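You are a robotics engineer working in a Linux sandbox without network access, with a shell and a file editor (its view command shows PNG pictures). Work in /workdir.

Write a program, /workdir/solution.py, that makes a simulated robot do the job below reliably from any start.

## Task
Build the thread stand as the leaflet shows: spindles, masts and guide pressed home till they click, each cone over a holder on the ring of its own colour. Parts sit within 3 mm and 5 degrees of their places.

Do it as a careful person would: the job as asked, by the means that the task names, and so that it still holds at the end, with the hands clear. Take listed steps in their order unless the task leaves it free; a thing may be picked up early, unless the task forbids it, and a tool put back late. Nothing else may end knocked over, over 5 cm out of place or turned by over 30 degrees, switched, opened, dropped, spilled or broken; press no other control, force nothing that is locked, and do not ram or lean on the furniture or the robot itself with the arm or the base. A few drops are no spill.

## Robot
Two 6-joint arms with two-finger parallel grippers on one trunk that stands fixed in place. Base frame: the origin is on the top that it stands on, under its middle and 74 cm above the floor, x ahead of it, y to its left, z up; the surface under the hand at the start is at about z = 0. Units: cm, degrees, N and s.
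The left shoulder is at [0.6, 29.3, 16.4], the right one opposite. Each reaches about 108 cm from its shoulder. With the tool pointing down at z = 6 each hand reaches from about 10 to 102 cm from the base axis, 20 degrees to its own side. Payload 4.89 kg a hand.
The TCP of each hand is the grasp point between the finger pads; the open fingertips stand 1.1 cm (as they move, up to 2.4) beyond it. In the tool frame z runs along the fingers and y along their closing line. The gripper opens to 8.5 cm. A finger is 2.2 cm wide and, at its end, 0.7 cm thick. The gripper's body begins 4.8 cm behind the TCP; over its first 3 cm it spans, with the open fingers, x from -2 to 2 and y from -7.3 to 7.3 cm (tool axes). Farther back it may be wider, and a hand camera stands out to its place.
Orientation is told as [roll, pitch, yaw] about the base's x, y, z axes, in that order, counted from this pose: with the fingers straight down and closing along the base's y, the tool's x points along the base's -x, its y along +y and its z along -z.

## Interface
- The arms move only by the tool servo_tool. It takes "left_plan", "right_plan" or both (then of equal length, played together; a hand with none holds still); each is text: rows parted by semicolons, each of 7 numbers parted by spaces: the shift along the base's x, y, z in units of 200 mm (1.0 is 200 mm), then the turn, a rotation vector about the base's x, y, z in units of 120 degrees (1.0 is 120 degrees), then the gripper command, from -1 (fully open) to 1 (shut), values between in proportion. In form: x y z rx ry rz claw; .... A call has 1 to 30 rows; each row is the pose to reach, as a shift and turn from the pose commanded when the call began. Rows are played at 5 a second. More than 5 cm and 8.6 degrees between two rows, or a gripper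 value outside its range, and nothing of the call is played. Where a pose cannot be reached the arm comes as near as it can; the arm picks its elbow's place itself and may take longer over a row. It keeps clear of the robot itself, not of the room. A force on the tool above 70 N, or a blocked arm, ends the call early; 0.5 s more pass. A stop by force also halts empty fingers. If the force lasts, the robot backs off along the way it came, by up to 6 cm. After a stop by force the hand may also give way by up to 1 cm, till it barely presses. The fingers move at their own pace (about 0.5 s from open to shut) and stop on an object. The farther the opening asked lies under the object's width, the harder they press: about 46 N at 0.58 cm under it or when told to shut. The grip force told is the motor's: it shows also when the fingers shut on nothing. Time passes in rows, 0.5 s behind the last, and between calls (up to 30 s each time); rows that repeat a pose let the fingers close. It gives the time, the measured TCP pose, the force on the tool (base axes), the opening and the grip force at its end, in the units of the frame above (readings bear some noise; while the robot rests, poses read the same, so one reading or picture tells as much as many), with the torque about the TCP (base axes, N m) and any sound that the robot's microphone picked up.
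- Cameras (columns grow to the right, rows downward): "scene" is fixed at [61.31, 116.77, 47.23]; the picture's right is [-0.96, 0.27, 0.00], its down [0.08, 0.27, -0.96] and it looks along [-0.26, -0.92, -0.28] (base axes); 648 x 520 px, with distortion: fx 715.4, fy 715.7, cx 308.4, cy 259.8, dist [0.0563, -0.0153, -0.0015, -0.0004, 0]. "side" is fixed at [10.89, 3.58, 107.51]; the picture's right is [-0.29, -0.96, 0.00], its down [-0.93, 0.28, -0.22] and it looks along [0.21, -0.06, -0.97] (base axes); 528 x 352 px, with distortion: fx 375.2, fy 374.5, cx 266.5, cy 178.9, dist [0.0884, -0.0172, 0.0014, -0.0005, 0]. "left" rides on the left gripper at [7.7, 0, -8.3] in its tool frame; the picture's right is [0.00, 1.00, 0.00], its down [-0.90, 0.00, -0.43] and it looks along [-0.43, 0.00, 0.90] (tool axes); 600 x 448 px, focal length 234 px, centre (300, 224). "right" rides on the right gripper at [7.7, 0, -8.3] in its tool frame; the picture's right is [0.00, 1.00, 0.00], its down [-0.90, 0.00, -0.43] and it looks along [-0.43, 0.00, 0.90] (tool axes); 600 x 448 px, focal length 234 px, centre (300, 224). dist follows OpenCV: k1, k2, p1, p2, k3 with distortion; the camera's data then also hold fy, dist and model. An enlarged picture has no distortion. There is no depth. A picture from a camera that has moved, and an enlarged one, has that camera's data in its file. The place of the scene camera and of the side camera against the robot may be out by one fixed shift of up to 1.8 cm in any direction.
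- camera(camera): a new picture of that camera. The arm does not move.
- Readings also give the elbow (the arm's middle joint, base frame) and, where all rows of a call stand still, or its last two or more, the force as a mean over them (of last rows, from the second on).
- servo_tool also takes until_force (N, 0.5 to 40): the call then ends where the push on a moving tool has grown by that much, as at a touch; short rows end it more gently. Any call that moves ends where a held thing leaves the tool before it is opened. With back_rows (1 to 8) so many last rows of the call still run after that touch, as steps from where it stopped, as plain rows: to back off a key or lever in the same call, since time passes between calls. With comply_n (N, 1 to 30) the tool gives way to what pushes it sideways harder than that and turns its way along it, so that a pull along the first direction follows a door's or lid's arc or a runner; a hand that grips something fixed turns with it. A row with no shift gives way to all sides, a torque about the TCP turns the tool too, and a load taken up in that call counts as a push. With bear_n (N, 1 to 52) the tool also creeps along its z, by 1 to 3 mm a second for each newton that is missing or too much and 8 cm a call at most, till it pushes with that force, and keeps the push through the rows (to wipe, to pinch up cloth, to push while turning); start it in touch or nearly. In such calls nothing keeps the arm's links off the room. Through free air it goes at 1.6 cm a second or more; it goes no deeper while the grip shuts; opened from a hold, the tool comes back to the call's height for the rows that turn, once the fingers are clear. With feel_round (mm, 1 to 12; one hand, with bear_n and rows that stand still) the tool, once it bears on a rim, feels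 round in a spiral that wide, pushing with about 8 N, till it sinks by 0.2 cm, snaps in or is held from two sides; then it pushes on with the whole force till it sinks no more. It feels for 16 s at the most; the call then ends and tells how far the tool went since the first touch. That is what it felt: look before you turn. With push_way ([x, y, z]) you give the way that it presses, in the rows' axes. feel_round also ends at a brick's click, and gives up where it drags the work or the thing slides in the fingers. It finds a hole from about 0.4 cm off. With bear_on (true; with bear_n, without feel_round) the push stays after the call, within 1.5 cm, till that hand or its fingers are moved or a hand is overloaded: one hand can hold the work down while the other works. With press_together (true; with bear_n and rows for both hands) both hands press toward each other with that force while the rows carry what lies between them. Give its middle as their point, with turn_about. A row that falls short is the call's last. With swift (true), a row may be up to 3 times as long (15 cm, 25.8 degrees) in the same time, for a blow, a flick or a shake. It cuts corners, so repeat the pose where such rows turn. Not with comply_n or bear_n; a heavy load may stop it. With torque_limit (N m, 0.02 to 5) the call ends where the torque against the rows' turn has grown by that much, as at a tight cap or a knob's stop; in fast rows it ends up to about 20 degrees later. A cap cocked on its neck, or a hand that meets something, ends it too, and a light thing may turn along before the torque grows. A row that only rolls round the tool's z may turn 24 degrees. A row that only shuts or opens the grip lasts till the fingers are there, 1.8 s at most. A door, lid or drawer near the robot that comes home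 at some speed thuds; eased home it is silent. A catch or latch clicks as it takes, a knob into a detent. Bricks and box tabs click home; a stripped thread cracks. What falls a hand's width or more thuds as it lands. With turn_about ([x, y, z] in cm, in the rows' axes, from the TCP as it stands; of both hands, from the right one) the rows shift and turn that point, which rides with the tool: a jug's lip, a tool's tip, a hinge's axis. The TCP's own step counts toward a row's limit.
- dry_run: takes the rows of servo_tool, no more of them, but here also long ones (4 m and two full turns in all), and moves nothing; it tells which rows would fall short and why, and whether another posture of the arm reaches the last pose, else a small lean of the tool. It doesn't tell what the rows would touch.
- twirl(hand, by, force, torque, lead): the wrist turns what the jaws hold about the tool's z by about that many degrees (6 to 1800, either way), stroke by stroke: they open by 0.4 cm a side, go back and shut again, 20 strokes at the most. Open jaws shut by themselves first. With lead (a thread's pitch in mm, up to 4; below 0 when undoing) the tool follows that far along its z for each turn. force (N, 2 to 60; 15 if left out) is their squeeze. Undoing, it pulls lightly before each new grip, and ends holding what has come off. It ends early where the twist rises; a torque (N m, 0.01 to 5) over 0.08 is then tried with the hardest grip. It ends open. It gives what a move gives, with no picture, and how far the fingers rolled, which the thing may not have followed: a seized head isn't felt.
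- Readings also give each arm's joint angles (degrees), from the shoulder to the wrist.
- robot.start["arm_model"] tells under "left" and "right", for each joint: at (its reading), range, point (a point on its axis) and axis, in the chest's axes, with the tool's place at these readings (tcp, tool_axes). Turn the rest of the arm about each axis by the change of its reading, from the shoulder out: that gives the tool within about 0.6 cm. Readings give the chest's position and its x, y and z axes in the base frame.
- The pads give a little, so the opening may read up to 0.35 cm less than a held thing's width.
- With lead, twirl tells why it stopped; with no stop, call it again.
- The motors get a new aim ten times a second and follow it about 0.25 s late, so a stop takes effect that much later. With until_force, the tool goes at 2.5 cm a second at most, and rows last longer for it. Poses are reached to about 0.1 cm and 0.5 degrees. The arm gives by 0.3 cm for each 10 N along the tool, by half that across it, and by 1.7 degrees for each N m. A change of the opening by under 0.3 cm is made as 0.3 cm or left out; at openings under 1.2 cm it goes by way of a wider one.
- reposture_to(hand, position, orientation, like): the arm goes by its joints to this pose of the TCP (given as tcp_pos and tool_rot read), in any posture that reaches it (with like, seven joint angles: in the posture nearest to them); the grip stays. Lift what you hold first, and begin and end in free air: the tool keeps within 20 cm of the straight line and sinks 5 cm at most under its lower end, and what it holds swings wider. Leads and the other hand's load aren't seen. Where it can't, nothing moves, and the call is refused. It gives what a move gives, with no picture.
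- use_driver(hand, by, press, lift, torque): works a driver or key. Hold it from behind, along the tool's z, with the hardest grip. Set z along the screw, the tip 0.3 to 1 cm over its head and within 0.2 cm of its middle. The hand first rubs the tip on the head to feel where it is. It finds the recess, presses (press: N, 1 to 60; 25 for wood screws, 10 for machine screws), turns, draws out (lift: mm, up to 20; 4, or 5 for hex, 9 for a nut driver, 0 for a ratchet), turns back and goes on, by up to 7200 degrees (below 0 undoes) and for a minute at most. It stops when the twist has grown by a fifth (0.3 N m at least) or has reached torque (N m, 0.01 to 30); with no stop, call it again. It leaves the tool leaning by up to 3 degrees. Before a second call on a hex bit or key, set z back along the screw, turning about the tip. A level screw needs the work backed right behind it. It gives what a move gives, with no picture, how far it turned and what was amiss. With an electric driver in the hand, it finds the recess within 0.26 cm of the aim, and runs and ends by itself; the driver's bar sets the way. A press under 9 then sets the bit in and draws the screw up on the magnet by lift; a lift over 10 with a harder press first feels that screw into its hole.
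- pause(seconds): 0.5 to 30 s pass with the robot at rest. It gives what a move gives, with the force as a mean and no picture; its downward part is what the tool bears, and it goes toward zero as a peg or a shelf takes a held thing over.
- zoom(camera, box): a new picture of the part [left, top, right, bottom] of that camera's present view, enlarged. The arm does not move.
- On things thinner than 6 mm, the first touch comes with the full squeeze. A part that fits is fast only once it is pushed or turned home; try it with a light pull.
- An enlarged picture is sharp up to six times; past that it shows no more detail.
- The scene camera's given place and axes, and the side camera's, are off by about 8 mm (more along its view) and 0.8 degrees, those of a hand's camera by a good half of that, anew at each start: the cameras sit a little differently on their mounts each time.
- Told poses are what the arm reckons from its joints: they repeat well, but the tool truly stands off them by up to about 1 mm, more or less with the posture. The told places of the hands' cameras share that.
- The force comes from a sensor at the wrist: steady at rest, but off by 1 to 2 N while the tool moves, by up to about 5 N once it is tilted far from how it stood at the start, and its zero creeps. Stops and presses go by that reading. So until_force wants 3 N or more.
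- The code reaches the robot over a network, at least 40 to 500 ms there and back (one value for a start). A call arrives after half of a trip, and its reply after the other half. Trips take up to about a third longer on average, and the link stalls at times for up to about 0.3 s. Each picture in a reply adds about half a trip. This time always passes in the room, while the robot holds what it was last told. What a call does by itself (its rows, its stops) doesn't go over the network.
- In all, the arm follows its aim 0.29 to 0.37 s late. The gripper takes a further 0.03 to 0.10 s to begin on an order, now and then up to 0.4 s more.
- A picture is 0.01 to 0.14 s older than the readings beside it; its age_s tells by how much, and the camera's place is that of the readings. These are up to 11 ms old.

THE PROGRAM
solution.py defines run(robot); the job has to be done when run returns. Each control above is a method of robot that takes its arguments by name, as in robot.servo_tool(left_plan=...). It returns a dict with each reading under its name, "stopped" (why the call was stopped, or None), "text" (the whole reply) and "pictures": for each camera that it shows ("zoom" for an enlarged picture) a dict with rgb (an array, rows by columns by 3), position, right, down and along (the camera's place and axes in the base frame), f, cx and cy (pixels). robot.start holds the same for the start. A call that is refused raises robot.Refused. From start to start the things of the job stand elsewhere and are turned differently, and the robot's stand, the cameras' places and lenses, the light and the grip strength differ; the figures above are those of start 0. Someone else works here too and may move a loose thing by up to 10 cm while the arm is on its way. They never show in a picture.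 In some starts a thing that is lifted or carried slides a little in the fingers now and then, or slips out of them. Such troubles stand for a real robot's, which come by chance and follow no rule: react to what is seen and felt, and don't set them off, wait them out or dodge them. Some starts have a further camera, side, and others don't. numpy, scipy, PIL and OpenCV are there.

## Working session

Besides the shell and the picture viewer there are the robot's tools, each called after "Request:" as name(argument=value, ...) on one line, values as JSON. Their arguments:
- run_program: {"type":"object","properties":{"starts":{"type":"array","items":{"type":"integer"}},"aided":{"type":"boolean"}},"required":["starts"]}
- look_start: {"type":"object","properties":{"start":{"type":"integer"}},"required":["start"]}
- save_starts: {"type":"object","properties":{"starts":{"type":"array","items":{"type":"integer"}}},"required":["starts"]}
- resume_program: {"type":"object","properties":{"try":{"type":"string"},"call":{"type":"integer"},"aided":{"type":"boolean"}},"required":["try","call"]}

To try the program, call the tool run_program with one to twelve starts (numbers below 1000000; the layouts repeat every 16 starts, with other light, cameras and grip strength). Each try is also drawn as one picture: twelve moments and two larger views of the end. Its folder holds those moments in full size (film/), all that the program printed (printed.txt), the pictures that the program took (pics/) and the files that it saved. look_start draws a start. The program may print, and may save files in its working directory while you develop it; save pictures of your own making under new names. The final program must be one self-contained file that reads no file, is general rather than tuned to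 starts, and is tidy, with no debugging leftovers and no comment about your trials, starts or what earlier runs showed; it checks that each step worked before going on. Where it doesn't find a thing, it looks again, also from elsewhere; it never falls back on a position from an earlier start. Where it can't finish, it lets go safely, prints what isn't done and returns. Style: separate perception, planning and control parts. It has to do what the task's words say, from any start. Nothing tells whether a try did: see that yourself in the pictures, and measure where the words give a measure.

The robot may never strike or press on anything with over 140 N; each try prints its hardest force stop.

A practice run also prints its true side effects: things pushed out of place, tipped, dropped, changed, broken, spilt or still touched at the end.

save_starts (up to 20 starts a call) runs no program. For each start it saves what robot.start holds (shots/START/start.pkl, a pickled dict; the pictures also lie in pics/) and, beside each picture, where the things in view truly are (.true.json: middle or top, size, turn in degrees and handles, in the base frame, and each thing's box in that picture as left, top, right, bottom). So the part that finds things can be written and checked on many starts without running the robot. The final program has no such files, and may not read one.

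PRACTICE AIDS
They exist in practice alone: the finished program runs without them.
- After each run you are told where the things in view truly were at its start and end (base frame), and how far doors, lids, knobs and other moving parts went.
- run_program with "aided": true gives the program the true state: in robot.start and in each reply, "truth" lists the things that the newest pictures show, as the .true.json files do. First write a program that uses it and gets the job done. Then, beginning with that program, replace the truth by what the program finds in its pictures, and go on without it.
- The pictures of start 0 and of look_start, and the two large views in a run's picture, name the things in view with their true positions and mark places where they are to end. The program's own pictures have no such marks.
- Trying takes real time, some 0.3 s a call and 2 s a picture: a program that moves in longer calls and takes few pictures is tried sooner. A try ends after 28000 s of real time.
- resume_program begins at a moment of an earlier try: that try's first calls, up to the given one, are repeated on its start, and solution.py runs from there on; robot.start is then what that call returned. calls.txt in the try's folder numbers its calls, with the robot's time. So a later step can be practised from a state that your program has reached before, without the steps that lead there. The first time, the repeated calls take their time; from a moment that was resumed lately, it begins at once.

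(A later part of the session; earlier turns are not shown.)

```bash
cd /workdir; mkdir -p dev; cat > dev/mont.py <<'E'
import cv2, numpy as np, sys
def mont(ims, cols, w=None):
    ims=[cv2.imread(i) if isinstance(i,str) else i for i in ims]
    if w: ims=[cv2.resize(i,(w,int(i.shape[0]*w/i.shape[1])),interpolation=cv2.INTER_AREA) for i in ims]
    H=max(i.shape[0] for i in ims); W=max(i.shape[1] for i in ims)
    rows=(len(ims)+cols-1)//cols
    o=np.zeros((rows*H,cols*W,3),np.uint8)
    for k,i in enumerate(ims):
        r,c=divmod(k,cols); o[r*H:r*H+i.shape[0],c*W:c*W+i.shape[1]]=i
    return o
if __name__=='__main__':
    cv2.imwrite(sys.argv[1],mont(sys.argv[4:],int(sys.argv[2]),int(sys.argv[3]) or None))
E
python3 dev/mont.py dev/a.png 3 0 $(for i in 0 1 2 3 4 5 6 7 8; do echo shots/$i/pics/000_side.png; done)
python3 dev/mont.py dev/b.png 3 0 $(for i in 9 10 11 12 13 14 15 16 17 18 19; do echo shots/$i/pics/000_side.png; done)
python3 dev/mont.py dev/c.png 3 0 $(for i in 0 1 2 3 4 5; do echo shots/$i/pics/000_scene.png; done)
python3 - <<'E'
import json,glob
for i in range(20):
    T={}
    for f in glob.glob(f'shots/{i}/pics/*.true.json'):
        for t in json.load(open(f))['things']:
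            T[(t['name'],tuple(t['centre']))]=t
    print('---',i,len(T))
    for k in sorted(T):
        t=T[k]; print('  ',t['name'],t['centre'],t['size'],t['yaw'],t['tilt'],t['foot_top_z'],{a:b for a,b in t.items() if a not in('name','centre','size','yaw','tilt','foot_top_z','box')} or '')
E
```

```text
--- 0 16
   cone holder [8.4, -21.3, 1.8] [3.6, 3.6, 3.6] 81.0 0 [0.0, 3.6] 
   cone holder [18.8, -41.6, 2.2] [3.6, 3.6, 3.6] 33.0 16 [-0.2, 4.7] 
   cone holder [27.2, -45.8, 2.6] [3.6, 3.6, 3.6] 110.0 0 [0.8, 4.4] 
   cone holder [28.7, -33.5, 2.6] [3.6, 3.6, 3.6] 144.0 0 [0.8, 4.4] 
   spindle [34.5, -44.4, 4.9] [0.8, 0.8, 8.2] 90.0 0 [0.8, 9.0] 
   spindle [34.5, -37.8, 4.9] [0.8, 0.8, 8.2] 90.0 0 [0.8, 9.0] 
   spindle [34.5, -31.2, 4.9] [0.8, 0.8, 8.2] 90.0 0 [0.8, 9.0] 
   spindle [34.5, -24.6, 4.9] [0.8, 0.8, 8.2] 90.0 0 [0.8, 9.0] 
   thick mast [44.0, -29.0, 7.0] [2.2, 2.2, 12.4] -90.0 0 [0.8, 13.2] 
   thin mast [44.0, -40.0, 6.7] [1.6, 1.6, 11.8] -90.0 0 [0.8, 12.6] 
   thread cone [35.7, 21.4, 5.9] [5.6, 5.6, 10.2] 170.0 0 [0.8, 11.0] 
   thread cone [38.9, 40.0, 5.6] [5.6, 5.6, 10.2] 120.0 13 [-0.2, 11.4] 
   thread cone [44.0, -7.1, 5.1] [5.6, 5.6, 10.2] 35.0 0 [0.0, 10.2] 
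   thread cone [53.4, 23.3, 5.6] [5.6, 5.6, 10.2] -102.0 14 [-0.1, 11.4] 
   thread guide [8.1, 23.0, 1.6] [10.8, 10.8, 3.1] -91.0 0 [0.0, 3.1] 
   thread stand base [26.5, -4.4, 1.8] [17.2, 17.2, 3.6] -23.0 0 [0.0, 3.6] 
--- 1 16
   cone holder [18.4, -18.1, 2.3] [3.6, 3.6, 3.6] -18.0 19 [-0.1, 4.7] 
   cone holder [18.5, -31.6, 2.3] [3.6, 3.6, 3.6] -109.0 21 [-0.2, 4.8] 
   cone holder [26.8, -27.6, 2.6] [3.6, 3.6, 3.6] 85.0 0 [0.8, 4.4] 
   cone holder [28.9, -15.5, 2.6] [3.6, 3.6, 3.6] -34.0 0 [0.8, 4.4] 
   spindle [33.8, -25.9, 4.9] [0.8, 0.8, 8.2] 90.0 0 [0.8, 9.0] 
   spindle [33.8, -19.3, 4.9] [0.8, 0.8, 8.2] 90.0 0 [0.8, 9.0] 
   spindle [33.9, -39.1, 4.9] [0.8, 0.8, 8.2] 90.0 0 [0.8, 9.0] 
   spindle [33.9, -32.5, 4.9] [0.8, 0.8, 8.2] 90.0 0 [0.8, 9.0] 
   thick mast [43.3, -23.7, 7.0] [2.2, 2.2, 12.4] -90.0 0 [0.8, 13.2] 
   thin mast [43.4, -34.7, 6.7] [1.6, 1.6, 11.8] -90.0 0 [0.8, 12.6] 
   thread cone [34.5, 45.3, 5.6] [5.6, 5.6, 10.2] -60.0 12 [-0.2, 11.3] 
   thread cone [38.9, 29.1, 5.9] [5.6, 5.6, 10.2] -37.0 0 [0.8, 11.0] 
   thread cone [39.9, 17.9, 5.9] [5.6, 5.6, 10.2] -37.0 0 [0.8, 11.0] 
   thread cone [45.6, 40.5, 5.9] [5.6, 5.6, 10.2] 91.0 0 [0.8, 11.0] 
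   thread guide [11.4, 26.9, 1.6] [10.8, 10.8, 3.1] 28.0 0 [0.0, 3.1] 
   thread stand base [27.7, 0.9, 1.8] [17.2, 17.2, 3.6] -77.0 0 [0.0, 3.6] 
--- 2 16
   cone holder [7.1, -16.8, 1.8] [3.6, 3.6, 3.6] -33.0 0 [0.0, 3.6] 
   cone holder [19.6, -13.2, 2.2] [3.6, 3.6, 3.6] -127.0 15 [-0.2, 4.6] 
   cone holder [23.3, -31.0, 2.6] [3.6, 3.6, 3.6] -91.0 0 [0.8, 4.4] 
   cone holder [28.8, -25.6, 2.6] [3.6, 3.6, 3.6] -156.0 0 [0.8, 4.4] 
   spindle [34.5, -39.4, 4.9] [0.8, 0.8, 8.2] 90.0 0 [0.8, 9.0] 
   spindle [34.5, -32.8, 4.9] [0.8, 0.8, 8.2] 90.0 0 [0.8, 9.0] 
   spindle [34.5, -26.2, 4.9] [0.8, 0.8, 8.2] 90.0 0 [0.8, 9.0] 
   spindle [34.5, -19.6, 4.9] [0.8, 0.8, 8.2] 90.0 0 [0.8, 9.0] 
   thick mast [44.0, -24.0, 7.0] [2.2, 2.2, 12.4] -90.0 0 [0.8, 13.2] 
   thin mast [44.0, -35.0, 6.7] [1.6, 1.6, 11.8] -90.0 0 [0.8, 12.6] 
   thread cone [31.7, 41.4, 5.9] [5.6, 5.6, 10.2] 71.0 0 [0.8, 11.0] 
   thread cone [44.5, 42.6, 5.9] [5.6, 5.6, 10.2] 62.0 0 [0.8, 11.0] 
   thread cone [45.1, 7.0, 5.1] [5.6, 5.6, 10.2] -102.0 0 [0.0, 10.2] 
   thread cone [53.1, 34.3, 5.7] [5.6, 5.6, 10.2] -91.0 16 [0.0, 11.4] 
   thread guide [8.3, 24.3, 1.6] [10.8, 10.8, 3.1] -170.0 0 [0.0, 3.1] 
   thread stand base [26.7, -0.4, 1.8] [17.2, 17.2, 3.6] 0.0 0 [0.0, 3.6] 
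--- 3 16
   cone holder [16.7, -19.8, 1.8] [3.6, 3.6, 3.6] 168.0 0 [0.0, 3.6] 
   cone holder [18.6, -34.8, 2.2] [3.6, 3.6, 3.6] 37.0 15 [-0.2, 4.6] 
   cone holder [23.0, -11.5, 2.6] [3.6, 3.6, 3.6] -170.0 0 [0.8, 4.4] 
   cone holder [24.2, -26.3, 2.6] [3.6, 3.6, 3.6] -143.0 0 [0.8, 4.4] 
   spindle [34.5, -34.4, 4.9] [0.8, 0.8, 8.2] 90.0 0 [0.8, 9.0] 
   spindle [34.5, -27.8, 4.9] [0.8, 0.8, 8.2] 90.0 0 [0.8, 9.0] 
   spindle [34.5, -21.2, 4.9] [0.8, 0.8, 8.2] 90.0 0 [0.8, 9.0] 
   spindle [34.5, -14.6, 4.9] [0.8, 0.8, 8.2] 90.0 0 [0.8, 9.0] 
   thick mast [44.0, -19.0, 7.0] [2.2, 2.2, 12.4] -90.0 0 [0.8, 13.2] 
   thin mast [44.0, -30.0, 6.7] [1.6, 1.6, 11.8] -90.0 0 [0.8, 12.6] 
   thread cone [34.3, 35.8, 5.9] [5.6, 5.6, 10.2] -13.0 0 [0.8, 11.0] 
   thread cone [44.2, 34.9, 5.9] [5.6, 5.6, 10.2] 7.0 0 [0.8, 11.0] 
   thread cone [45.1, 48.8, 5.9] [5.6, 5.6, 10.2] -109.0 0 [0.8, 11.0] 
   thread cone [45.6, 24.8, 5.9] [5.6, 5.6, 10.2] -6.0 0 [0.8, 11.0] 
   thread guide [21.1, 37.8, 2.4] [10.8, 10.8, 3.1] 171.0 0 [0.8, 3.9] 
   thread stand base [28.4, 4.1, 1.8] [17.2, 17.2, 3.6] 142.0 0 [0.0, 3.6] 
--- 4 16
   cone holder [7.9, -27.1, 1.8] [3.6, 3.6, 3.6] 124.0 0 [0.0, 3.6] 
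   cone holder [17.6, -31.3, 1.8] [3.6, 3.6, 3.6] -111.0 0 [0.0, 3.6] 
   cone holder [20.4, -12.8, 2.2] [3.6, 3.6, 3.6] -162.0 13 [-0.1, 4.4] 
   cone holder [29.6, -32.7, 2.6] [3.6, 3.6, 3.6] -164.0 0 [0.8, 4.4] 
   spindle [34.5, -39.4, 4.9] [0.8, 0.8, 8.2] 90.0 0 [0.8, 9.0] 
   spindle [34.5, -32.8, 4.9] [0.8, 0.8, 8.2] 90.0 0 [0.8, 9.0] 
   spindle [34.5, -26.2, 4.9] [0.8, 0.8, 8.2] 90.0 0 [0.8, 9.0] 
   spindle [34.5, -19.6, 4.9] [0.8, 0.8, 8.2] 90.0 0 [0.8, 9.0] 
   thick mast [44.0, -24.0, 7.0] [2.2, 2.2, 12.4] -90.0 0 [0.8, 13.2] 
   thin mast [44.0, -35.0, 6.7] [1.6, 1.6, 11.8] -90.0 0 [0.8, 12.6] 
   thread cone [39.0, 34.7, 5.9] [5.6, 5.6, 10.2] -35.0 0 [0.8, 11.0] 
   thread cone [43.7, 15.0, 5.9] [5.6, 5.6, 10.2] 62.0 0 [0.8, 11.0] 
   thread cone [44.6, 25.9, 5.9] [5.6, 5.6, 10.2] -89.0 0 [0.8, 11.0] 
   thread cone [47.7, 40.3, 5.9] [5.6, 5.6, 10.2] -101.0 0 [0.8, 11.0] 
   thread guide [11.7, 26.0, 1.6] [10.8, 10.8, 3.1] -62.0 0 [0.0, 3.1] 
   thread stand base [40.6, -1.3, 1.8] [17.2, 17.2, 3.6] 5.0 0 [0.0, 3.6] 
--- 5 16
   cone holder [17.8, -25.4, 1.8] [3.6, 3.6, 3.6] -1.0 0 [0.0, 3.6] 
   cone holder [22.4, -12.6, 1.8] [3.6, 3.6, 3.6] 165.0 0 [0.0, 3.6] 
   cone holder [23.0, -40.4, 2.6] [3.6, 3.6, 3.6] -152.0 0 [0.8, 4.4] 
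   cone holder [23.8, -29.9, 2.6] [3.6, 3.6, 3.6] -112.0 0 [0.8, 4.4] 
   spindle [34.5, -39.4, 4.9] [0.8, 0.8, 8.2] 90.0 0 [0.8, 9.0] 
   spindle [34.5, -32.8, 4.9] [0.8, 0.8, 8.2] 90.0 0 [0.8, 9.0] 
   spindle [34.5, -26.2, 4.9] [0.8, 0.8, 8.2] 90.0 0 [0.8, 9.0] 
   spindle [34.5, -19.6, 4.9] [0.8, 0.8, 8.2] 90.0 0 [0.8, 9.0] 
   thick mast [44.0, -24.0, 7.0] [2.2, 2.2, 12.4] -90.0 0 [0.8, 13.2] 
   thin mast [44.0, -35.0, 6.7] [1.6, 1.6, 11.8] -90.0 0 [0.8, 12.6] 
   thread cone [40.7, 33.8, 5.9] [5.6, 5.6, 10.2] -59.0 0 [0.8, 11.0] 
   thread cone [43.6, 44.6, 5.6] [5.6, 5.6, 10.2] -18.0 14 [-0.2, 11.4] 
   thread cone [46.1, 24.8, 5.9] [5.6, 5.6, 10.2] 72.0 0 [0.8, 11.0] 
   thread cone [47.5, 16.5, 5.9] [5.6, 5.6, 10.2] 1.0 0 [0.8, 11.0] 
   thread guide [23.9, 35.1, 2.4] [10.8, 10.8, 3.1] -122.0 0 [0.8, 3.9] 
   thread stand base [33.0, 0.8, 1.8] [17.2, 17.2, 3.6] -84.0 0 [0.0, 3.6] 
--- 6 16
   cone holder [17.5, -31.7, 2.2] [3.6, 3.6, 3.6] -123.0 16 [-0.2, 4.6] 
   cone holder [20.4, -39.9, 2.6] [3.6, 3.6, 3.6] -70.0 0 [0.8, 4.4] 
   cone holder [22.1, -18.4, 2.6] [3.6, 3.6, 3.6] -143.0 0 [0.8, 4.4] 
   cone holder [26.8, -29.2, 2.6] [3.6, 3.6, 3.6] -125.0 0 [0.8, 4.4] 
   spindle [32.4, -42.3, 4.9] [0.8, 0.8, 8.2] 85.0 0 [0.8, 9.0] 
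   spindle [33.0, -35.7, 4.9] [0.8, 0.8, 8.2] 85.0 0 [0.8, 9.0] 
   spindle [33.5, -29.2, 4.9] [0.8, 0.8, 8.2] 85.0 0 [0.8, 9.0] 
   spindle [34.1, -22.6, 4.9] [0.8, 0.8, 8.2] 85.0 0 [0.8, 9.0] 
   thick mast [43.2, -27.8, 7.0] [2.2, 2.2, 12.4] -95.0 0 [0.8, 13.2] 
   thin mast [42.3, -38.7, 6.7] [1.6, 1.6, 11.8] -95.0 0 [0.8, 12.6] 
   thread cone [36.0, 18.5, 5.9] [5.6, 5.6, 10.2] 90.0 0 [0.8, 11.0] 
   thread cone [41.6, 44.7, 5.7] [5.6, 5.6, 10.2] 29.0 16 [-0.3, 11.6] 
   thread cone [48.3, 25.1, 5.9] [5.6, 5.6, 10.2] 6.0 0 [0.8, 11.0] 
   thread cone [53.2, 35.4, 5.7] [5.6, 5.6, 10.2] 53.0 15 [-0.3, 11.6] 
   thread guide [19.7, 28.3, 2.2] [10.8, 10.8, 3.1] -112.0 14 [-1.0, 5.4] 
   thread stand base [36.8, -0.1, 1.8] [17.2, 17.2, 3.6] 36.0 0 [0.0, 3.6] 
--- 7 16
   cone holder [0.1, -28.0, 1.8] [3.6, 3.6, 3.6] -167.0 0 [0.0, 3.6] 
   cone holder [3.6, -18.6, 1.8] [3.6, 3.6, 3.6] -42.0 0 [0.0, 3.6] 
   cone holder [21.4, -31.9, 2.6] [3.6, 3.6, 3.6] -76.0 0 [0.8, 4.4] 
   cone holder [25.4, -21.7, 2.6] [3.6, 3.6, 3.6] 102.0 0 [0.8, 4.4] 
   spindle [29.5, -34.4, 4.9] [0.8, 0.8, 8.2] 90.0 0 [0.8, 9.0] 
   spindle [29.5, -27.8, 4.9] [0.8, 0.8, 8.2] 90.0 0 [0.8, 9.0] 
   spindle [29.5, -21.2, 4.9] [0.8, 0.8, 8.2] 90.0 0 [0.8, 9.0] 
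   spindle [29.5, -14.6, 4.9] [0.8, 0.8, 8.2] 90.0 0 [0.8, 9.0] 
   thick mast [39.0, -19.0, 7.0] [2.2, 2.2, 12.4] -90.0 0 [0.8, 13.2] 
   thin mast [39.0, -30.0, 6.7] [1.6, 1.6, 11.8] -90.0 0 [0.8, 12.6] 
   thread cone [31.5, 19.1, 5.9] [5.6, 5.6, 10.2] -92.0 0 [0.8, 11.0] 
   thread cone [32.1, 47.6, 5.9] [5.6, 5.6, 10.2] -45.0 0 [0.8, 11.0] 
   thread cone [39.5, 28.8, 5.9] [5.6, 5.6, 10.2] 90.0 0 [0.8, 11.0] 
   thread cone [42.3, 37.9, 5.9] [5.6, 5.6, 10.2] 169.0 0 [0.8, 11.0] 
   thread guide [18.6, 30.6, 2.4] [10.8, 10.8, 3.1] -80.0 0 [0.8, 3.9] 
   thread stand base [25.4, 1.1, 1.8] [17.2, 17.2, 3.6] 87.0 0 [0.0, 3.6] 
--- 8 16
   cone holder [17.5, -27.4, 1.8] [3.6, 3.6, 3.6] -129.0 0 [0.0, 3.6] 
   cone holder [18.5, -41.9, 2.2] [3.6, 3.6, 3.6] 41.0 14 [-0.2, 4.6] 
   cone holder [24.1, -27.7, 2.6] [3.6, 3.6, 3.6] -10.0 0 [0.8, 4.4] 
   cone holder [28.3, -37.9, 2.6] [3.6, 3.6, 3.6] 110.0 0 [0.8, 4.4] 
   spindle [34.5, -39.4, 4.9] [0.8, 0.8, 8.2] 90.0 0 [0.8, 9.0] 
   spindle [34.5, -32.8, 4.9] [0.8, 0.8, 8.2] 90.0 0 [0.8, 9.0] 
   spindle [34.5, -26.2, 4.9] [0.8, 0.8, 8.2] 90.0 0 [0.8, 9.0] 
   spindle [34.5, -19.6, 4.9] [0.8, 0.8, 8.2] 90.0 0 [0.8, 9.0] 
   thick mast [44.0, -24.0, 7.0] [2.2, 2.2, 12.4] -90.0 0 [0.8, 13.2] 
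   thin mast [44.0, -35.0, 6.7] [1.6, 1.6, 11.8] -90.0 0 [0.8, 12.6] 
   thread cone [33.4, 17.8, 5.9] [5.6, 5.6, 10.2] 81.0 0 [0.8, 11.0] 
   thread cone [38.6, 27.6, 5.9] [5.6, 5.6, 10.2] -35.0 0 [0.8, 11.0] 
   thread cone [46.6, 4.0, 5.1] [5.6, 5.6, 10.2] -64.0 0 [0.0, 10.2] 
   thread cone [47.2, 40.0, 5.9] [5.6, 5.6, 10.2] -8.0 0 [0.8, 11.0] 
   thread guide [21.9, 33.0, 2.4] [10.8, 10.8, 3.1] 35.0 0 [0.8, 3.9] 
   thread stand base [30.4, -0.6, 1.8] [17.2, 17.2, 3.6] -82.0 0 [0.0, 3.6] 
--- 9 16
   cone holder [16.8, -32.3, 1.8] [3.6, 3.6, 3.6] 111.0 0 [0.0, 3.6] 
   cone holder [20.5, -16.5, 2.6] [3.6, 3.6, 3.6] 148.0 0 [0.8, 4.4] 
   cone holder [28.0, -37.5, 2.6] [3.6, 3.6, 3.6] 48.0 0 [0.8, 4.4] 
   cone holder [28.5, -30.8, 2.6] [3.6, 3.6, 3.6] -132.0 0 [0.8, 4.4] 
   spindle [34.5, -39.4, 4.9] [0.8, 0.8, 8.2] 90.0 0 [0.8, 9.0] 
   spindle [34.5, -32.8, 4.9] [0.8, 0.8, 8.2] 90.0 0 [0.8, 9.0] 
   spindle [34.5, -26.2, 4.9] [0.8, 0.8, 8.2] 90.0 0 [0.8, 9.0] 
   spindle [34.5, -19.6, 4.9] [0.8, 0.8, 8.2] 90.0 0 [0.8, 9.0] 
   thick mast [44.0, -24.0, 7.0] [2.2, 2.2, 12.4] -90.0 0 [0.8, 13.2] 
   thin mast [44.0, -35.0, 6.7] [1.6, 1.6, 11.8] -90.0 0 [0.8, 12.6] 
   thread cone [34.1, 28.6, 5.9] [5.6, 5.6, 10.2] 8.0 0 [0.8, 11.0] 
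   thread cone [35.0, 43.0, 5.9] [5.6, 5.6, 10.2] 75.0 0 [0.8, 11.0] 
   thread cone [41.7, 17.8, 5.9] [5.6, 5.6, 10.2] 49.0 0 [0.8, 11.0] 
   thread cone [45.5, 43.8, 5.9] [5.6, 5.6, 10.2] -151.0 0 [0.8, 11.0] 
   thread guide [19.6, 33.7, 2.4] [10.8, 10.8, 3.1] 58.0 0 [0.8, 3.9] 
   thread stand base [25.8, -1.0, 1.8] [17.2, 17.2, 3.6] -172.0 0 [0.0, 3.6] 
--- 10 16
   cone holder [17.4, -30.8, 1.8] [3.6, 3.6, 3.6] -106.0 0 [0.0, 3.6] 
   cone holder [24.6, -27.4, 2.6] [3.6, 3.6, 3.6] -109.0 0 [0.8, 4.4] 
   cone holder [29.2, -15.2, 2.6] [3.6, 3.6, 3.6] -57.0 0 [0.8, 4.4] 
   cone holder [30.5, -40.3, 2.6] [3.6, 3.6, 3.6] 99.0 0 [0.8, 4.4] 
   spindle [34.5, -39.4, 4.9] [0.8, 0.8, 8.2] 90.0 0 [0.8, 9.0] 
   spindle [34.5, -32.8, 4.9] [0.8, 0.8, 8.2] 90.0 0 [0.8, 9.0] 
   spindle [34.5, -26.2, 4.9] [0.8, 0.8, 8.2] 90.0 0 [0.8, 9.0] 
   spindle [34.5, -19.6, 4.9] [0.8, 0.8, 8.2] 90.0 0 [0.8, 9.0] 
   thick mast [44.0, -24.0, 7.0] [2.2, 2.2, 12.4] -90.0 0 [0.8, 13.2] 
   thin mast [44.0, -35.0, 6.7] [1.6, 1.6, 11.8] -90.0 0 [0.8, 12.6] 
   thread cone [32.5, 33.3, 5.9] [5.6, 5.6, 10.2] 44.0 0 [0.8, 11.0] 
   thread cone [36.0, 18.5, 5.9] [5.6, 5.6, 10.2] 90.0 0 [0.8, 11.0] 
   thread cone [41.5, 35.1, 5.9] [5.6, 5.6, 10.2] 90.0 0 [0.8, 11.0] 
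   thread cone [44.5, 23.8, 5.9] [5.6, 5.6, 10.2] 90.0 0 [0.8, 11.0] 
   thread guide [19.4, 25.6, 2.2] [10.8, 10.8, 3.1] -5.0 16 [-0.9, 5.3] 
   thread stand base [27.1, 0.5, 1.8] [17.2, 17.2, 3.6] -1.0 0 [0.0, 3.6] 
--- 11 16
   cone holder [17.7, -36.0, 1.8] [3.6, 3.6, 3.6] -151.0 0 [0.0, 3.6] 
   cone holder [22.0, -30.0, 2.6] [3.6, 3.6, 3.6] 104.0 0 [0.8, 4.4] 
   cone holder [28.8, -49.3, 2.6] [3.6, 3.6, 3.6] -46.0 0 [0.8, 4.4] 
   cone holder [29.8, -39.1, 2.6] [3.6, 3.6, 3.6] -25.0 0 [0.8, 4.4] 
   spindle [34.5, -49.4, 4.9] [0.8, 0.8, 8.2] 90.0 0 [0.8, 9.0] 
   spindle [34.5, -42.8, 4.9] [0.8, 0.8, 8.2] 90.0 0 [0.8, 9.0] 
   spindle [34.5, -36.2, 4.9] [0.8, 0.8, 8.2] 90.0 0 [0.8, 9.0] 
   spindle [34.5, -29.6, 4.9] [0.8, 0.8, 8.2] 90.0 0 [0.8, 9.0] 
   thick mast [44.0, -34.0, 7.0] [2.2, 2.2, 12.4] -90.0 0 [0.8, 13.2] 
   thin mast [44.0, -45.0, 6.7] [1.6, 1.6, 11.8] -90.0 0 [0.8, 12.6] 
   thread cone [35.7, 17.3, 5.9] [5.6, 5.6, 10.2] 92.0 0 [0.8, 11.0] 
   thread cone [37.1, 35.4, 5.6] [5.6, 5.6, 10.2] 102.0 11 [-0.1, 11.2] 
   thread cone [45.3, 14.2, 5.9] [5.6, 5.6, 10.2] 32.0 0 [0.8, 11.0] 
   thread cone [47.7, 0.4, 5.4] [5.6, 5.6, 10.2] 76.0 8 [-0.1, 10.9] 
   thread guide [17.4, 21.8, 1.6] [10.8, 10.8, 3.1] -135.0 0 [0.0, 3.1] 
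   thread stand base [27.2, -10.7, 1.8] [17.2, 17.2, 3.6] 38.0 0 [0.0, 3.6] 
--- 12 16
   cone holder [23.7, -17.2, 2.6] [3.6, 3.6, 3.6] -174.0 0 [0.8, 4.4] 
   cone holder [26.1, -34.5, 2.6] [3.6, 3.6, 3.6] -136.0 0 [0.8, 4.4] 
   cone holder [28.4, -27.5, 2.6] [3.6, 3.6, 3.6] -142.0 0 [0.8, 4.4] 
   cone holder [30.0, -14.7, 2.2] [3.6, 3.6, 3.6] 162.0 16 [-0.1, 4.6] 
   spindle [33.6, -40.8, 4.9] [0.8, 0.8, 8.2] 90.0 0 [0.8, 9.0] 
   spindle [33.7, -34.2, 4.9] [0.8, 0.8, 8.2] 90.0 0 [0.8, 9.0] 
   spindle [33.7, -27.6, 4.9] [0.8, 0.8, 8.2] 90.0 0 [0.8, 9.0] 
   spindle [33.7, -21.0, 4.9] [0.8, 0.8, 8.2] 90.0 0 [0.8, 9.0] 
   thick mast [43.2, -25.4, 7.0] [2.2, 2.2, 12.4] -90.0 0 [0.8, 13.2] 
   thin mast [43.1, -36.4, 6.7] [1.6, 1.6, 11.8] -90.0 0 [0.8, 12.6] 
   thread cone [32.5, 36.1, 5.9] [5.6, 5.6, 10.2] 175.0 0 [0.8, 11.0] 
   thread cone [42.4, 17.5, 5.9] [5.6, 5.6, 10.2] 121.0 0 [0.8, 11.0] 
   thread cone [47.8, 28.4, 5.9] [5.6, 5.6, 10.2] -156.0 0 [0.8, 11.0] 
   thread cone [52.8, 37.2, 5.6] [5.6, 5.6, 10.2] 95.0 13 [-0.1, 11.2] 
   thread guide [20.0, 31.6, 2.4] [10.8, 10.8, 3.1] -135.0 0 [0.8, 3.9] 
   thread stand base [38.9, 1.8, 1.8] [17.2, 17.2, 3.6] 1.0 0 [0.0, 3.6] 
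--- 13 16
   cone holder [18.8, -32.1, 2.2] [3.6, 3.6, 3.6] 64.0 16 [-0.2, 4.6] 
   cone holder [18.8, -18.2, 2.2] [3.6, 3.6, 3.6] -88.0 16 [0.0, 4.5] 
   cone holder [28.2, -33.4, 2.6] [3.6, 3.6, 3.6] 117.0 0 [0.8, 4.4] 
   cone holder [30.7, -27.5, 2.6] [3.6, 3.6, 3.6] 3.0 0 [0.8, 4.4] 
   spindle [34.5, -39.4, 4.9] [0.8, 0.8, 8.2] 90.0 0 [0.8, 9.0] 
   spindle [34.5, -32.8, 4.9] [0.8, 0.8, 8.2] 90.0 0 [0.8, 9.0] 
   spindle [34.5, -26.2, 4.9] [0.8, 0.8, 8.2] 90.0 0 [0.8, 9.0] 
   spindle [34.5, -19.6, 4.9] [0.8, 0.8, 8.2] 90.0 0 [0.8, 9.0] 
   thick mast [44.0, -24.0, 7.0] [2.2, 2.2, 12.4] -90.0 0 [0.8, 13.2] 
   thin mast [44.0, -35.0, 6.7] [1.6, 1.6, 11.8] -90.0 0 [0.8, 12.6] 
   thread cone [39.8, 24.5, 5.9] [5.6, 5.6, 10.2] 118.0 0 [0.8, 11.0] 
   thread cone [43.0, 35.4, 5.9] [5.6, 5.6, 10.2] -152.0 0 [0.8, 11.0] 
   thread cone [46.8, 7.8, 5.1] [5.6, 5.6, 10.2] -55.0 0 [0.0, 10.2] 
   thread cone [53.8, 37.6, 5.6] [5.6, 5.6, 10.2] -60.0 12 [-0.2, 11.3] 
   thread guide [14.2, 23.8, 1.6] [10.8, 10.8, 3.1] 114.0 0 [0.0, 3.1] 
   thread stand base [29.2, 0.1, 1.8] [17.2, 17.2, 3.6] 28.0 0 [0.0, 3.6] 
--- 14 16
   cone holder [14.0, -12.4, 1.8] [3.6, 3.6, 3.6] 87.0 0 [0.0, 3.6] 
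   cone holder [16.4, -18.5, 1.8] [3.6, 3.6, 3.6] -165.0 0 [0.0, 3.6] 
   cone holder [17.6, -25.2, 1.8] [3.6, 3.6, 3.6] 177.0 0 [0.0, 3.6] 
   cone holder [20.6, -31.6, 2.6] [3.6, 3.6, 3.6] 147.0 0 [0.8, 4.4] 
   spindle [34.5, -39.4, 4.9] [0.8, 0.8, 8.2] 90.0 0 [0.8, 9.0] 
   spindle [34.5, -32.8, 4.9] [0.8, 0.8, 8.2] 90.0 0 [0.8, 9.0] 
   spindle [34.5, -26.2, 4.9] [0.8, 0.8, 8.2] 90.0 0 [0.8, 9.0] 
   spindle [34.5, -19.6, 4.9] [0.8, 0.8, 8.2] 90.0 0 [0.8, 9.0] 
   thick mast [44.0, -24.0, 7.0] [2.2, 2.2, 12.4] -90.0 0 [0.8, 13.2] 
   thin mast [44.0, -35.0, 6.7] [1.6, 1.6, 11.8] -90.0 0 [0.8, 12.6] 
   thread cone [39.8, 11.8, 5.6] [5.6, 5.6, 10.2] 101.0 12 [-0.1, 11.2] 
   thread cone [41.8, 32.5, 5.9] [5.6, 5.6, 10.2] -13.0 0 [0.8, 11.0] 
   thread cone [46.7, 42.1, 5.9] [5.6, 5.6, 10.2] 72.0 0 [0.8, 11.0] 
   thread cone [53.3, 30.2, 5.6] [5.6, 5.6, 10.2] -9.0 15 [-0.1, 11.4] 
   thread guide [28.3, 30.0, 2.4] [10.8, 10.8, 3.1] -5.0 0 [0.8, 3.9] 
   thread stand base [35.5, -2.3, 1.8] [17.2, 17.2, 3.6] 13.0 0 [0.0, 3.6] 
--- 15 16
   cone holder [8.8, -22.3, 1.8] [3.6, 3.6, 3.6] 158.0 0 [0.0, 3.6] 
   cone holder [21.8, -43.5, 2.6] [3.6, 3.6, 3.6] -180.0 0 [0.8, 4.4] 
   cone holder [26.4, -50.5, 2.6] [3.6, 3.6, 3.6] 156.0 0 [0.8, 4.4] 
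   cone holder [29.2, -43.9, 2.6] [3.6, 3.6, 3.6] 57.0 0 [0.8, 4.4] 
   spindle [34.5, -49.4, 4.9] [0.8, 0.8, 8.2] 90.0 0 [0.8, 9.0] 
   spindle [34.5, -42.8, 4.9] [0.8, 0.8, 8.2] 90.0 0 [0.8, 9.0] 
   spindle [34.5, -36.2, 4.9] [0.8, 0.8, 8.2] 90.0 0 [0.8, 9.0] 
   spindle [34.5, -29.6, 4.9] [0.8, 0.8, 8.2] 90.0 0 [0.8, 9.0] 
   thick mast [44.0, -34.0, 7.0] [2.2, 2.2, 12.4] -90.0 0 [0.8, 13.2] 
   thin mast [44.0, -45.0, 6.7] [1.6, 1.6, 11.8] -90.0 0 [0.8, 12.6] 
   thread cone [33.2, 21.6, 5.9] [5.6, 5.6, 10.2] -158.0 0 [0.8, 11.0] 
   thread cone [35.9, 2.9, 5.9] [5.6, 5.6, 10.2] 48.0 0 [0.8, 11.0] 
   thread cone [36.5, 33.8, 5.6] [5.6, 5.6, 10.2] -171.0 14 [-0.1, 11.4] 
   thread cone [40.7, 11.6, 5.9] [5.6, 5.6, 10.2] 95.0 0 [0.8, 11.0] 
   thread guide [14.3, 19.3, 1.6] [10.8, 10.8, 3.1] 36.0 0 [0.0, 3.1] 
   thread stand base [35.5, -14.2, 1.8] [17.2, 17.2, 3.6] -179.0 0 [0.0, 3.6] 
--- 16 16
   cone holder [8.4, -21.3, 1.8] [3.6, 3.6, 3.6] 81.0 0 [0.0, 3.6] 
   cone holder [18.8, -41.6, 2.2] [3.6, 3.6, 3.6] 33.0 16 [-0.2, 4.7] 
   cone holder [27.2, -45.8, 2.6] [3.6, 3.6, 3.6] 110.0 0 [0.8, 4.4] 
   cone holder [28.7, -33.5, 2.6] [3.6, 3.6, 3.6] 144.0 0 [0.8, 4.4] 
   spindle [34.5, -44.4, 4.9] [0.8, 0.8, 8.2] 90.0 0 [0.8, 9.0] 
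   spindle [34.5, -37.8, 4.9] [0.8, 0.8, 8.2] 90.0 0 [0.8, 9.0] 
   spindle [34.5, -31.2, 4.9] [0.8, 0.8, 8.2] 90.0 0 [0.8, 9.0] 
   spindle [34.5, -24.6, 4.9] [0.8, 0.8, 8.2] 90.0 0 [0.8, 9.0] 
   thick mast [44.0, -29.0, 7.0] [2.2, 2.2, 12.4] -90.0 0 [0.8, 13.2] 
   thin mast [44.0, -40.0, 6.7] [1.6, 1.6, 11.8] -90.0 0 [0.8, 12.6] 
   thread cone [35.7, 21.4, 5.9] [5.6, 5.6, 10.2] 170.0 0 [0.8, 11.0] 
   thread cone [38.9, 40.0, 5.6] [5.6, 5.6, 10.2] 120.0 13 [-0.2, 11.4] 
   thread cone [44.0, -7.1, 5.1] [5.6, 5.6, 10.2] 35.0 0 [0.0, 10.2] 
   thread cone [53.4, 23.3, 5.6] [5.6, 5.6, 10.2] -102.0 14 [-0.1, 11.4] 
   thread guide [8.1, 23.0, 1.6] [10.8, 10.8, 3.1] -91.0 0 [0.0, 3.1] 
   thread stand base [26.5, -4.4, 1.8] [17.2, 17.2, 3.6] -23.0 0 [0.0, 3.6] 
--- 17 16
   cone holder [18.4, -18.1, 2.3] [3.6, 3.6, 3.6] -18.0 19 [-0.1, 4.7] 
   cone holder [18.5, -31.6, 2.3] [3.6, 3.6, 3.6] -109.0 21 [-0.2, 4.8] 
   cone holder [26.8, -27.6, 2.6] [3.6, 3.6, 3.6] 85.0 0 [0.8, 4.4] 
   cone holder [28.9, -15.5, 2.6] [3.6, 3.6, 3.6] -34.0 0 [0.8, 4.4] 
   spindle [33.8, -25.9, 4.9] [0.8, 0.8, 8.2] 90.0 0 [0.8, 9.0] 
   spindle [33.8, -19.3, 4.9] [0.8, 0.8, 8.2] 90.0 0 [0.8, 9.0] 
   spindle [33.9, -39.1, 4.9] [0.8, 0.8, 8.2] 90.0 0 [0.8, 9.0] 
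   spindle [33.9, -32.5, 4.9] [0.8, 0.8, 8.2] 90.0 0 [0.8, 9.0] 
   thick mast [43.3, -23.7, 7.0] [2.2, 2.2, 12.4] -90.0 0 [0.8, 13.2] 
   thin mast [43.4, -34.7, 6.7] [1.6, 1.6, 11.8] -90.0 0 [0.8, 12.6] 
   thread cone [34.5, 45.3, 5.6] [5.6, 5.6, 10.2] -60.0 12 [-0.2, 11.3] 
   thread cone [38.9, 29.1, 5.9] [5.6, 5.6, 10.2] -37.0 0 [0.8, 11.0] 
   thread cone [39.9, 17.9, 5.9] [5.6, 5.6, 10.2] -37.0 0 [0.8, 11.0] 
   thread cone [45.6, 40.5, 5.9] [5.6, 5.6, 10.2] 91.0 0 [0.8, 11.0] 
   thread guide [11.4, 26.9, 1.6] [10.8, 10.8, 3.1] 28.0 0 [0.0, 3.1] 
   thread stand base [27.7, 0.9, 1.8] [17.2, 17.2, 3.6] -77.0 0 [0.0, 3.6] 
--- 18 16
   cone holder [7.1, -16.8, 1.8] [3.6, 3.6, 3.6] -33.0 0 [0.0, 3.6] 
   cone holder [19.6, -13.2, 2.2] [3.6, 3.6, 3.6] -127.0 15 [-0.2, 4.6] 
   cone holder [23.3, -31.0, 2.6] [3.6, 3.6, 3.6] -91.0 0 [0.8, 4.4] 
   cone holder [28.8, -25.6, 2.6] [3.6, 3.6, 3.6] -156.0 0 [0.8, 4.4] 
   spindle [34.5, -39.4, 4.9] [0.8, 0.8, 8.2] 90.0 0 [0.8, 9.0] 
   spindle [34.5, -32.8, 4.9] [0.8, 0.8, 8.2] 90.0 0 [0.8, 9.0] 
   spindle [34.5, -26.2, 4.9] [0.8, 0.8, 8.2] 90.0 0 [0.8, 9.0] 
   spindle [34.5, -19.6, 4.9] [0.8, 0.8, 8.2] 90.0 0 [0.8, 9.0] 
   thick mast [44.0, -24.0, 7.0] [2.2, 2.2, 12.4] -90.0 0 [0.8, 13.2] 
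   thin mast [44.0, -35.0, 6.7] [1.6, 1.6, 11.8] -90.0 0 [0.8, 12.6] 
   thread cone [31.7, 41.4, 5.9] [5.6, 5.6, 10.2] 71.0 0 [0.8, 11.0] 
   thread cone [44.5, 42.6, 5.9] [5.6, 5.6, 10.2] 62.0 0 [0.8, 11.0] 
   thread cone [45.1, 7.0, 5.1] [5.6, 5.6, 10.2] -102.0 0 [0.0, 10.2] 
   thread cone [53.2, 34.3, 5.7] [5.6, 5.6, 10.2] -91.0 16 [0.0, 11.4] 
   thread guide [8.3, 24.3, 1.6] [10.8, 10.8, 3.1] -170.0 0 [0.0, 3.1] 
   thread stand base [26.7, -0.4, 1.8] [17.2, 17.2, 3.6] 0.0 0 [0.0, 3.6] 
--- 19 16
   cone holder [16.7, -19.8, 1.8] [3.6, 3.6, 3.6] 168.0 0 [0.0, 3.6] 
   cone holder [18.6, -34.8, 2.2] [3.6, 3.6, 3.6] 37.0 15 [-0.2, 4.6] 
   cone holder [23.0, -11.5, 2.6] [3.6, 3.6, 3.6] -170.0 0 [0.8, 4.4] 
   cone holder [24.2, -26.3, 2.6] [3.6, 3.6, 3.6] -143.0 0 [0.8, 4.4] 
   spindle [34.5, -34.4, 4.9] [0.8, 0.8, 8.2] 90.0 0 [0.8, 9.0] 
   spindle [34.5, -27.8, 4.9] [0.8, 0.8, 8.2] 90.0 0 [0.8, 9.0] 
   spindle [34.5, -21.2, 4.9] [0.8, 0.8, 8.2] 90.0 0 [0.8, 9.0] 
   spindle [34.5, -14.6, 4.9] [0.8, 0.8, 8.2] 90.0 0 [0.8, 9.0] 
   thick mast [44.0, -19.0, 7.0] [2.2, 2.2, 12.4] -90.0 0 [0.8, 13.2] 
   thin mast [44.0, -30.0, 6.7] [1.6, 1.6, 11.8] -90.0 0 [0.8, 12.6] 
   thread cone [34.3, 35.8, 5.9] [5.6, 5.6, 10.2] -13.0 0 [0.8, 11.0] 
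   thread cone [44.2, 34.9, 5.9] [5.6, 5.6, 10.2] 7.0 0 [0.8, 11.0] 
   thread cone [45.1, 48.8, 5.9] [5.6, 5.6, 10.2] -109.0 0 [0.8, 11.0] 
   thread cone [45.6, 24.8, 5.9] [5.6, 5.6, 10.2] -6.0 0 [0.8, 11.0] 
   thread guide [21.1, 37.8, 2.4] [10.8, 10.8, 3.1] 171.0 0 [0.8, 3.9] 
   thread stand base [28.4, 4.1, 1.8] [17.2, 17.2, 3.6] 142.0 0 [0.0, 3.6] 
```

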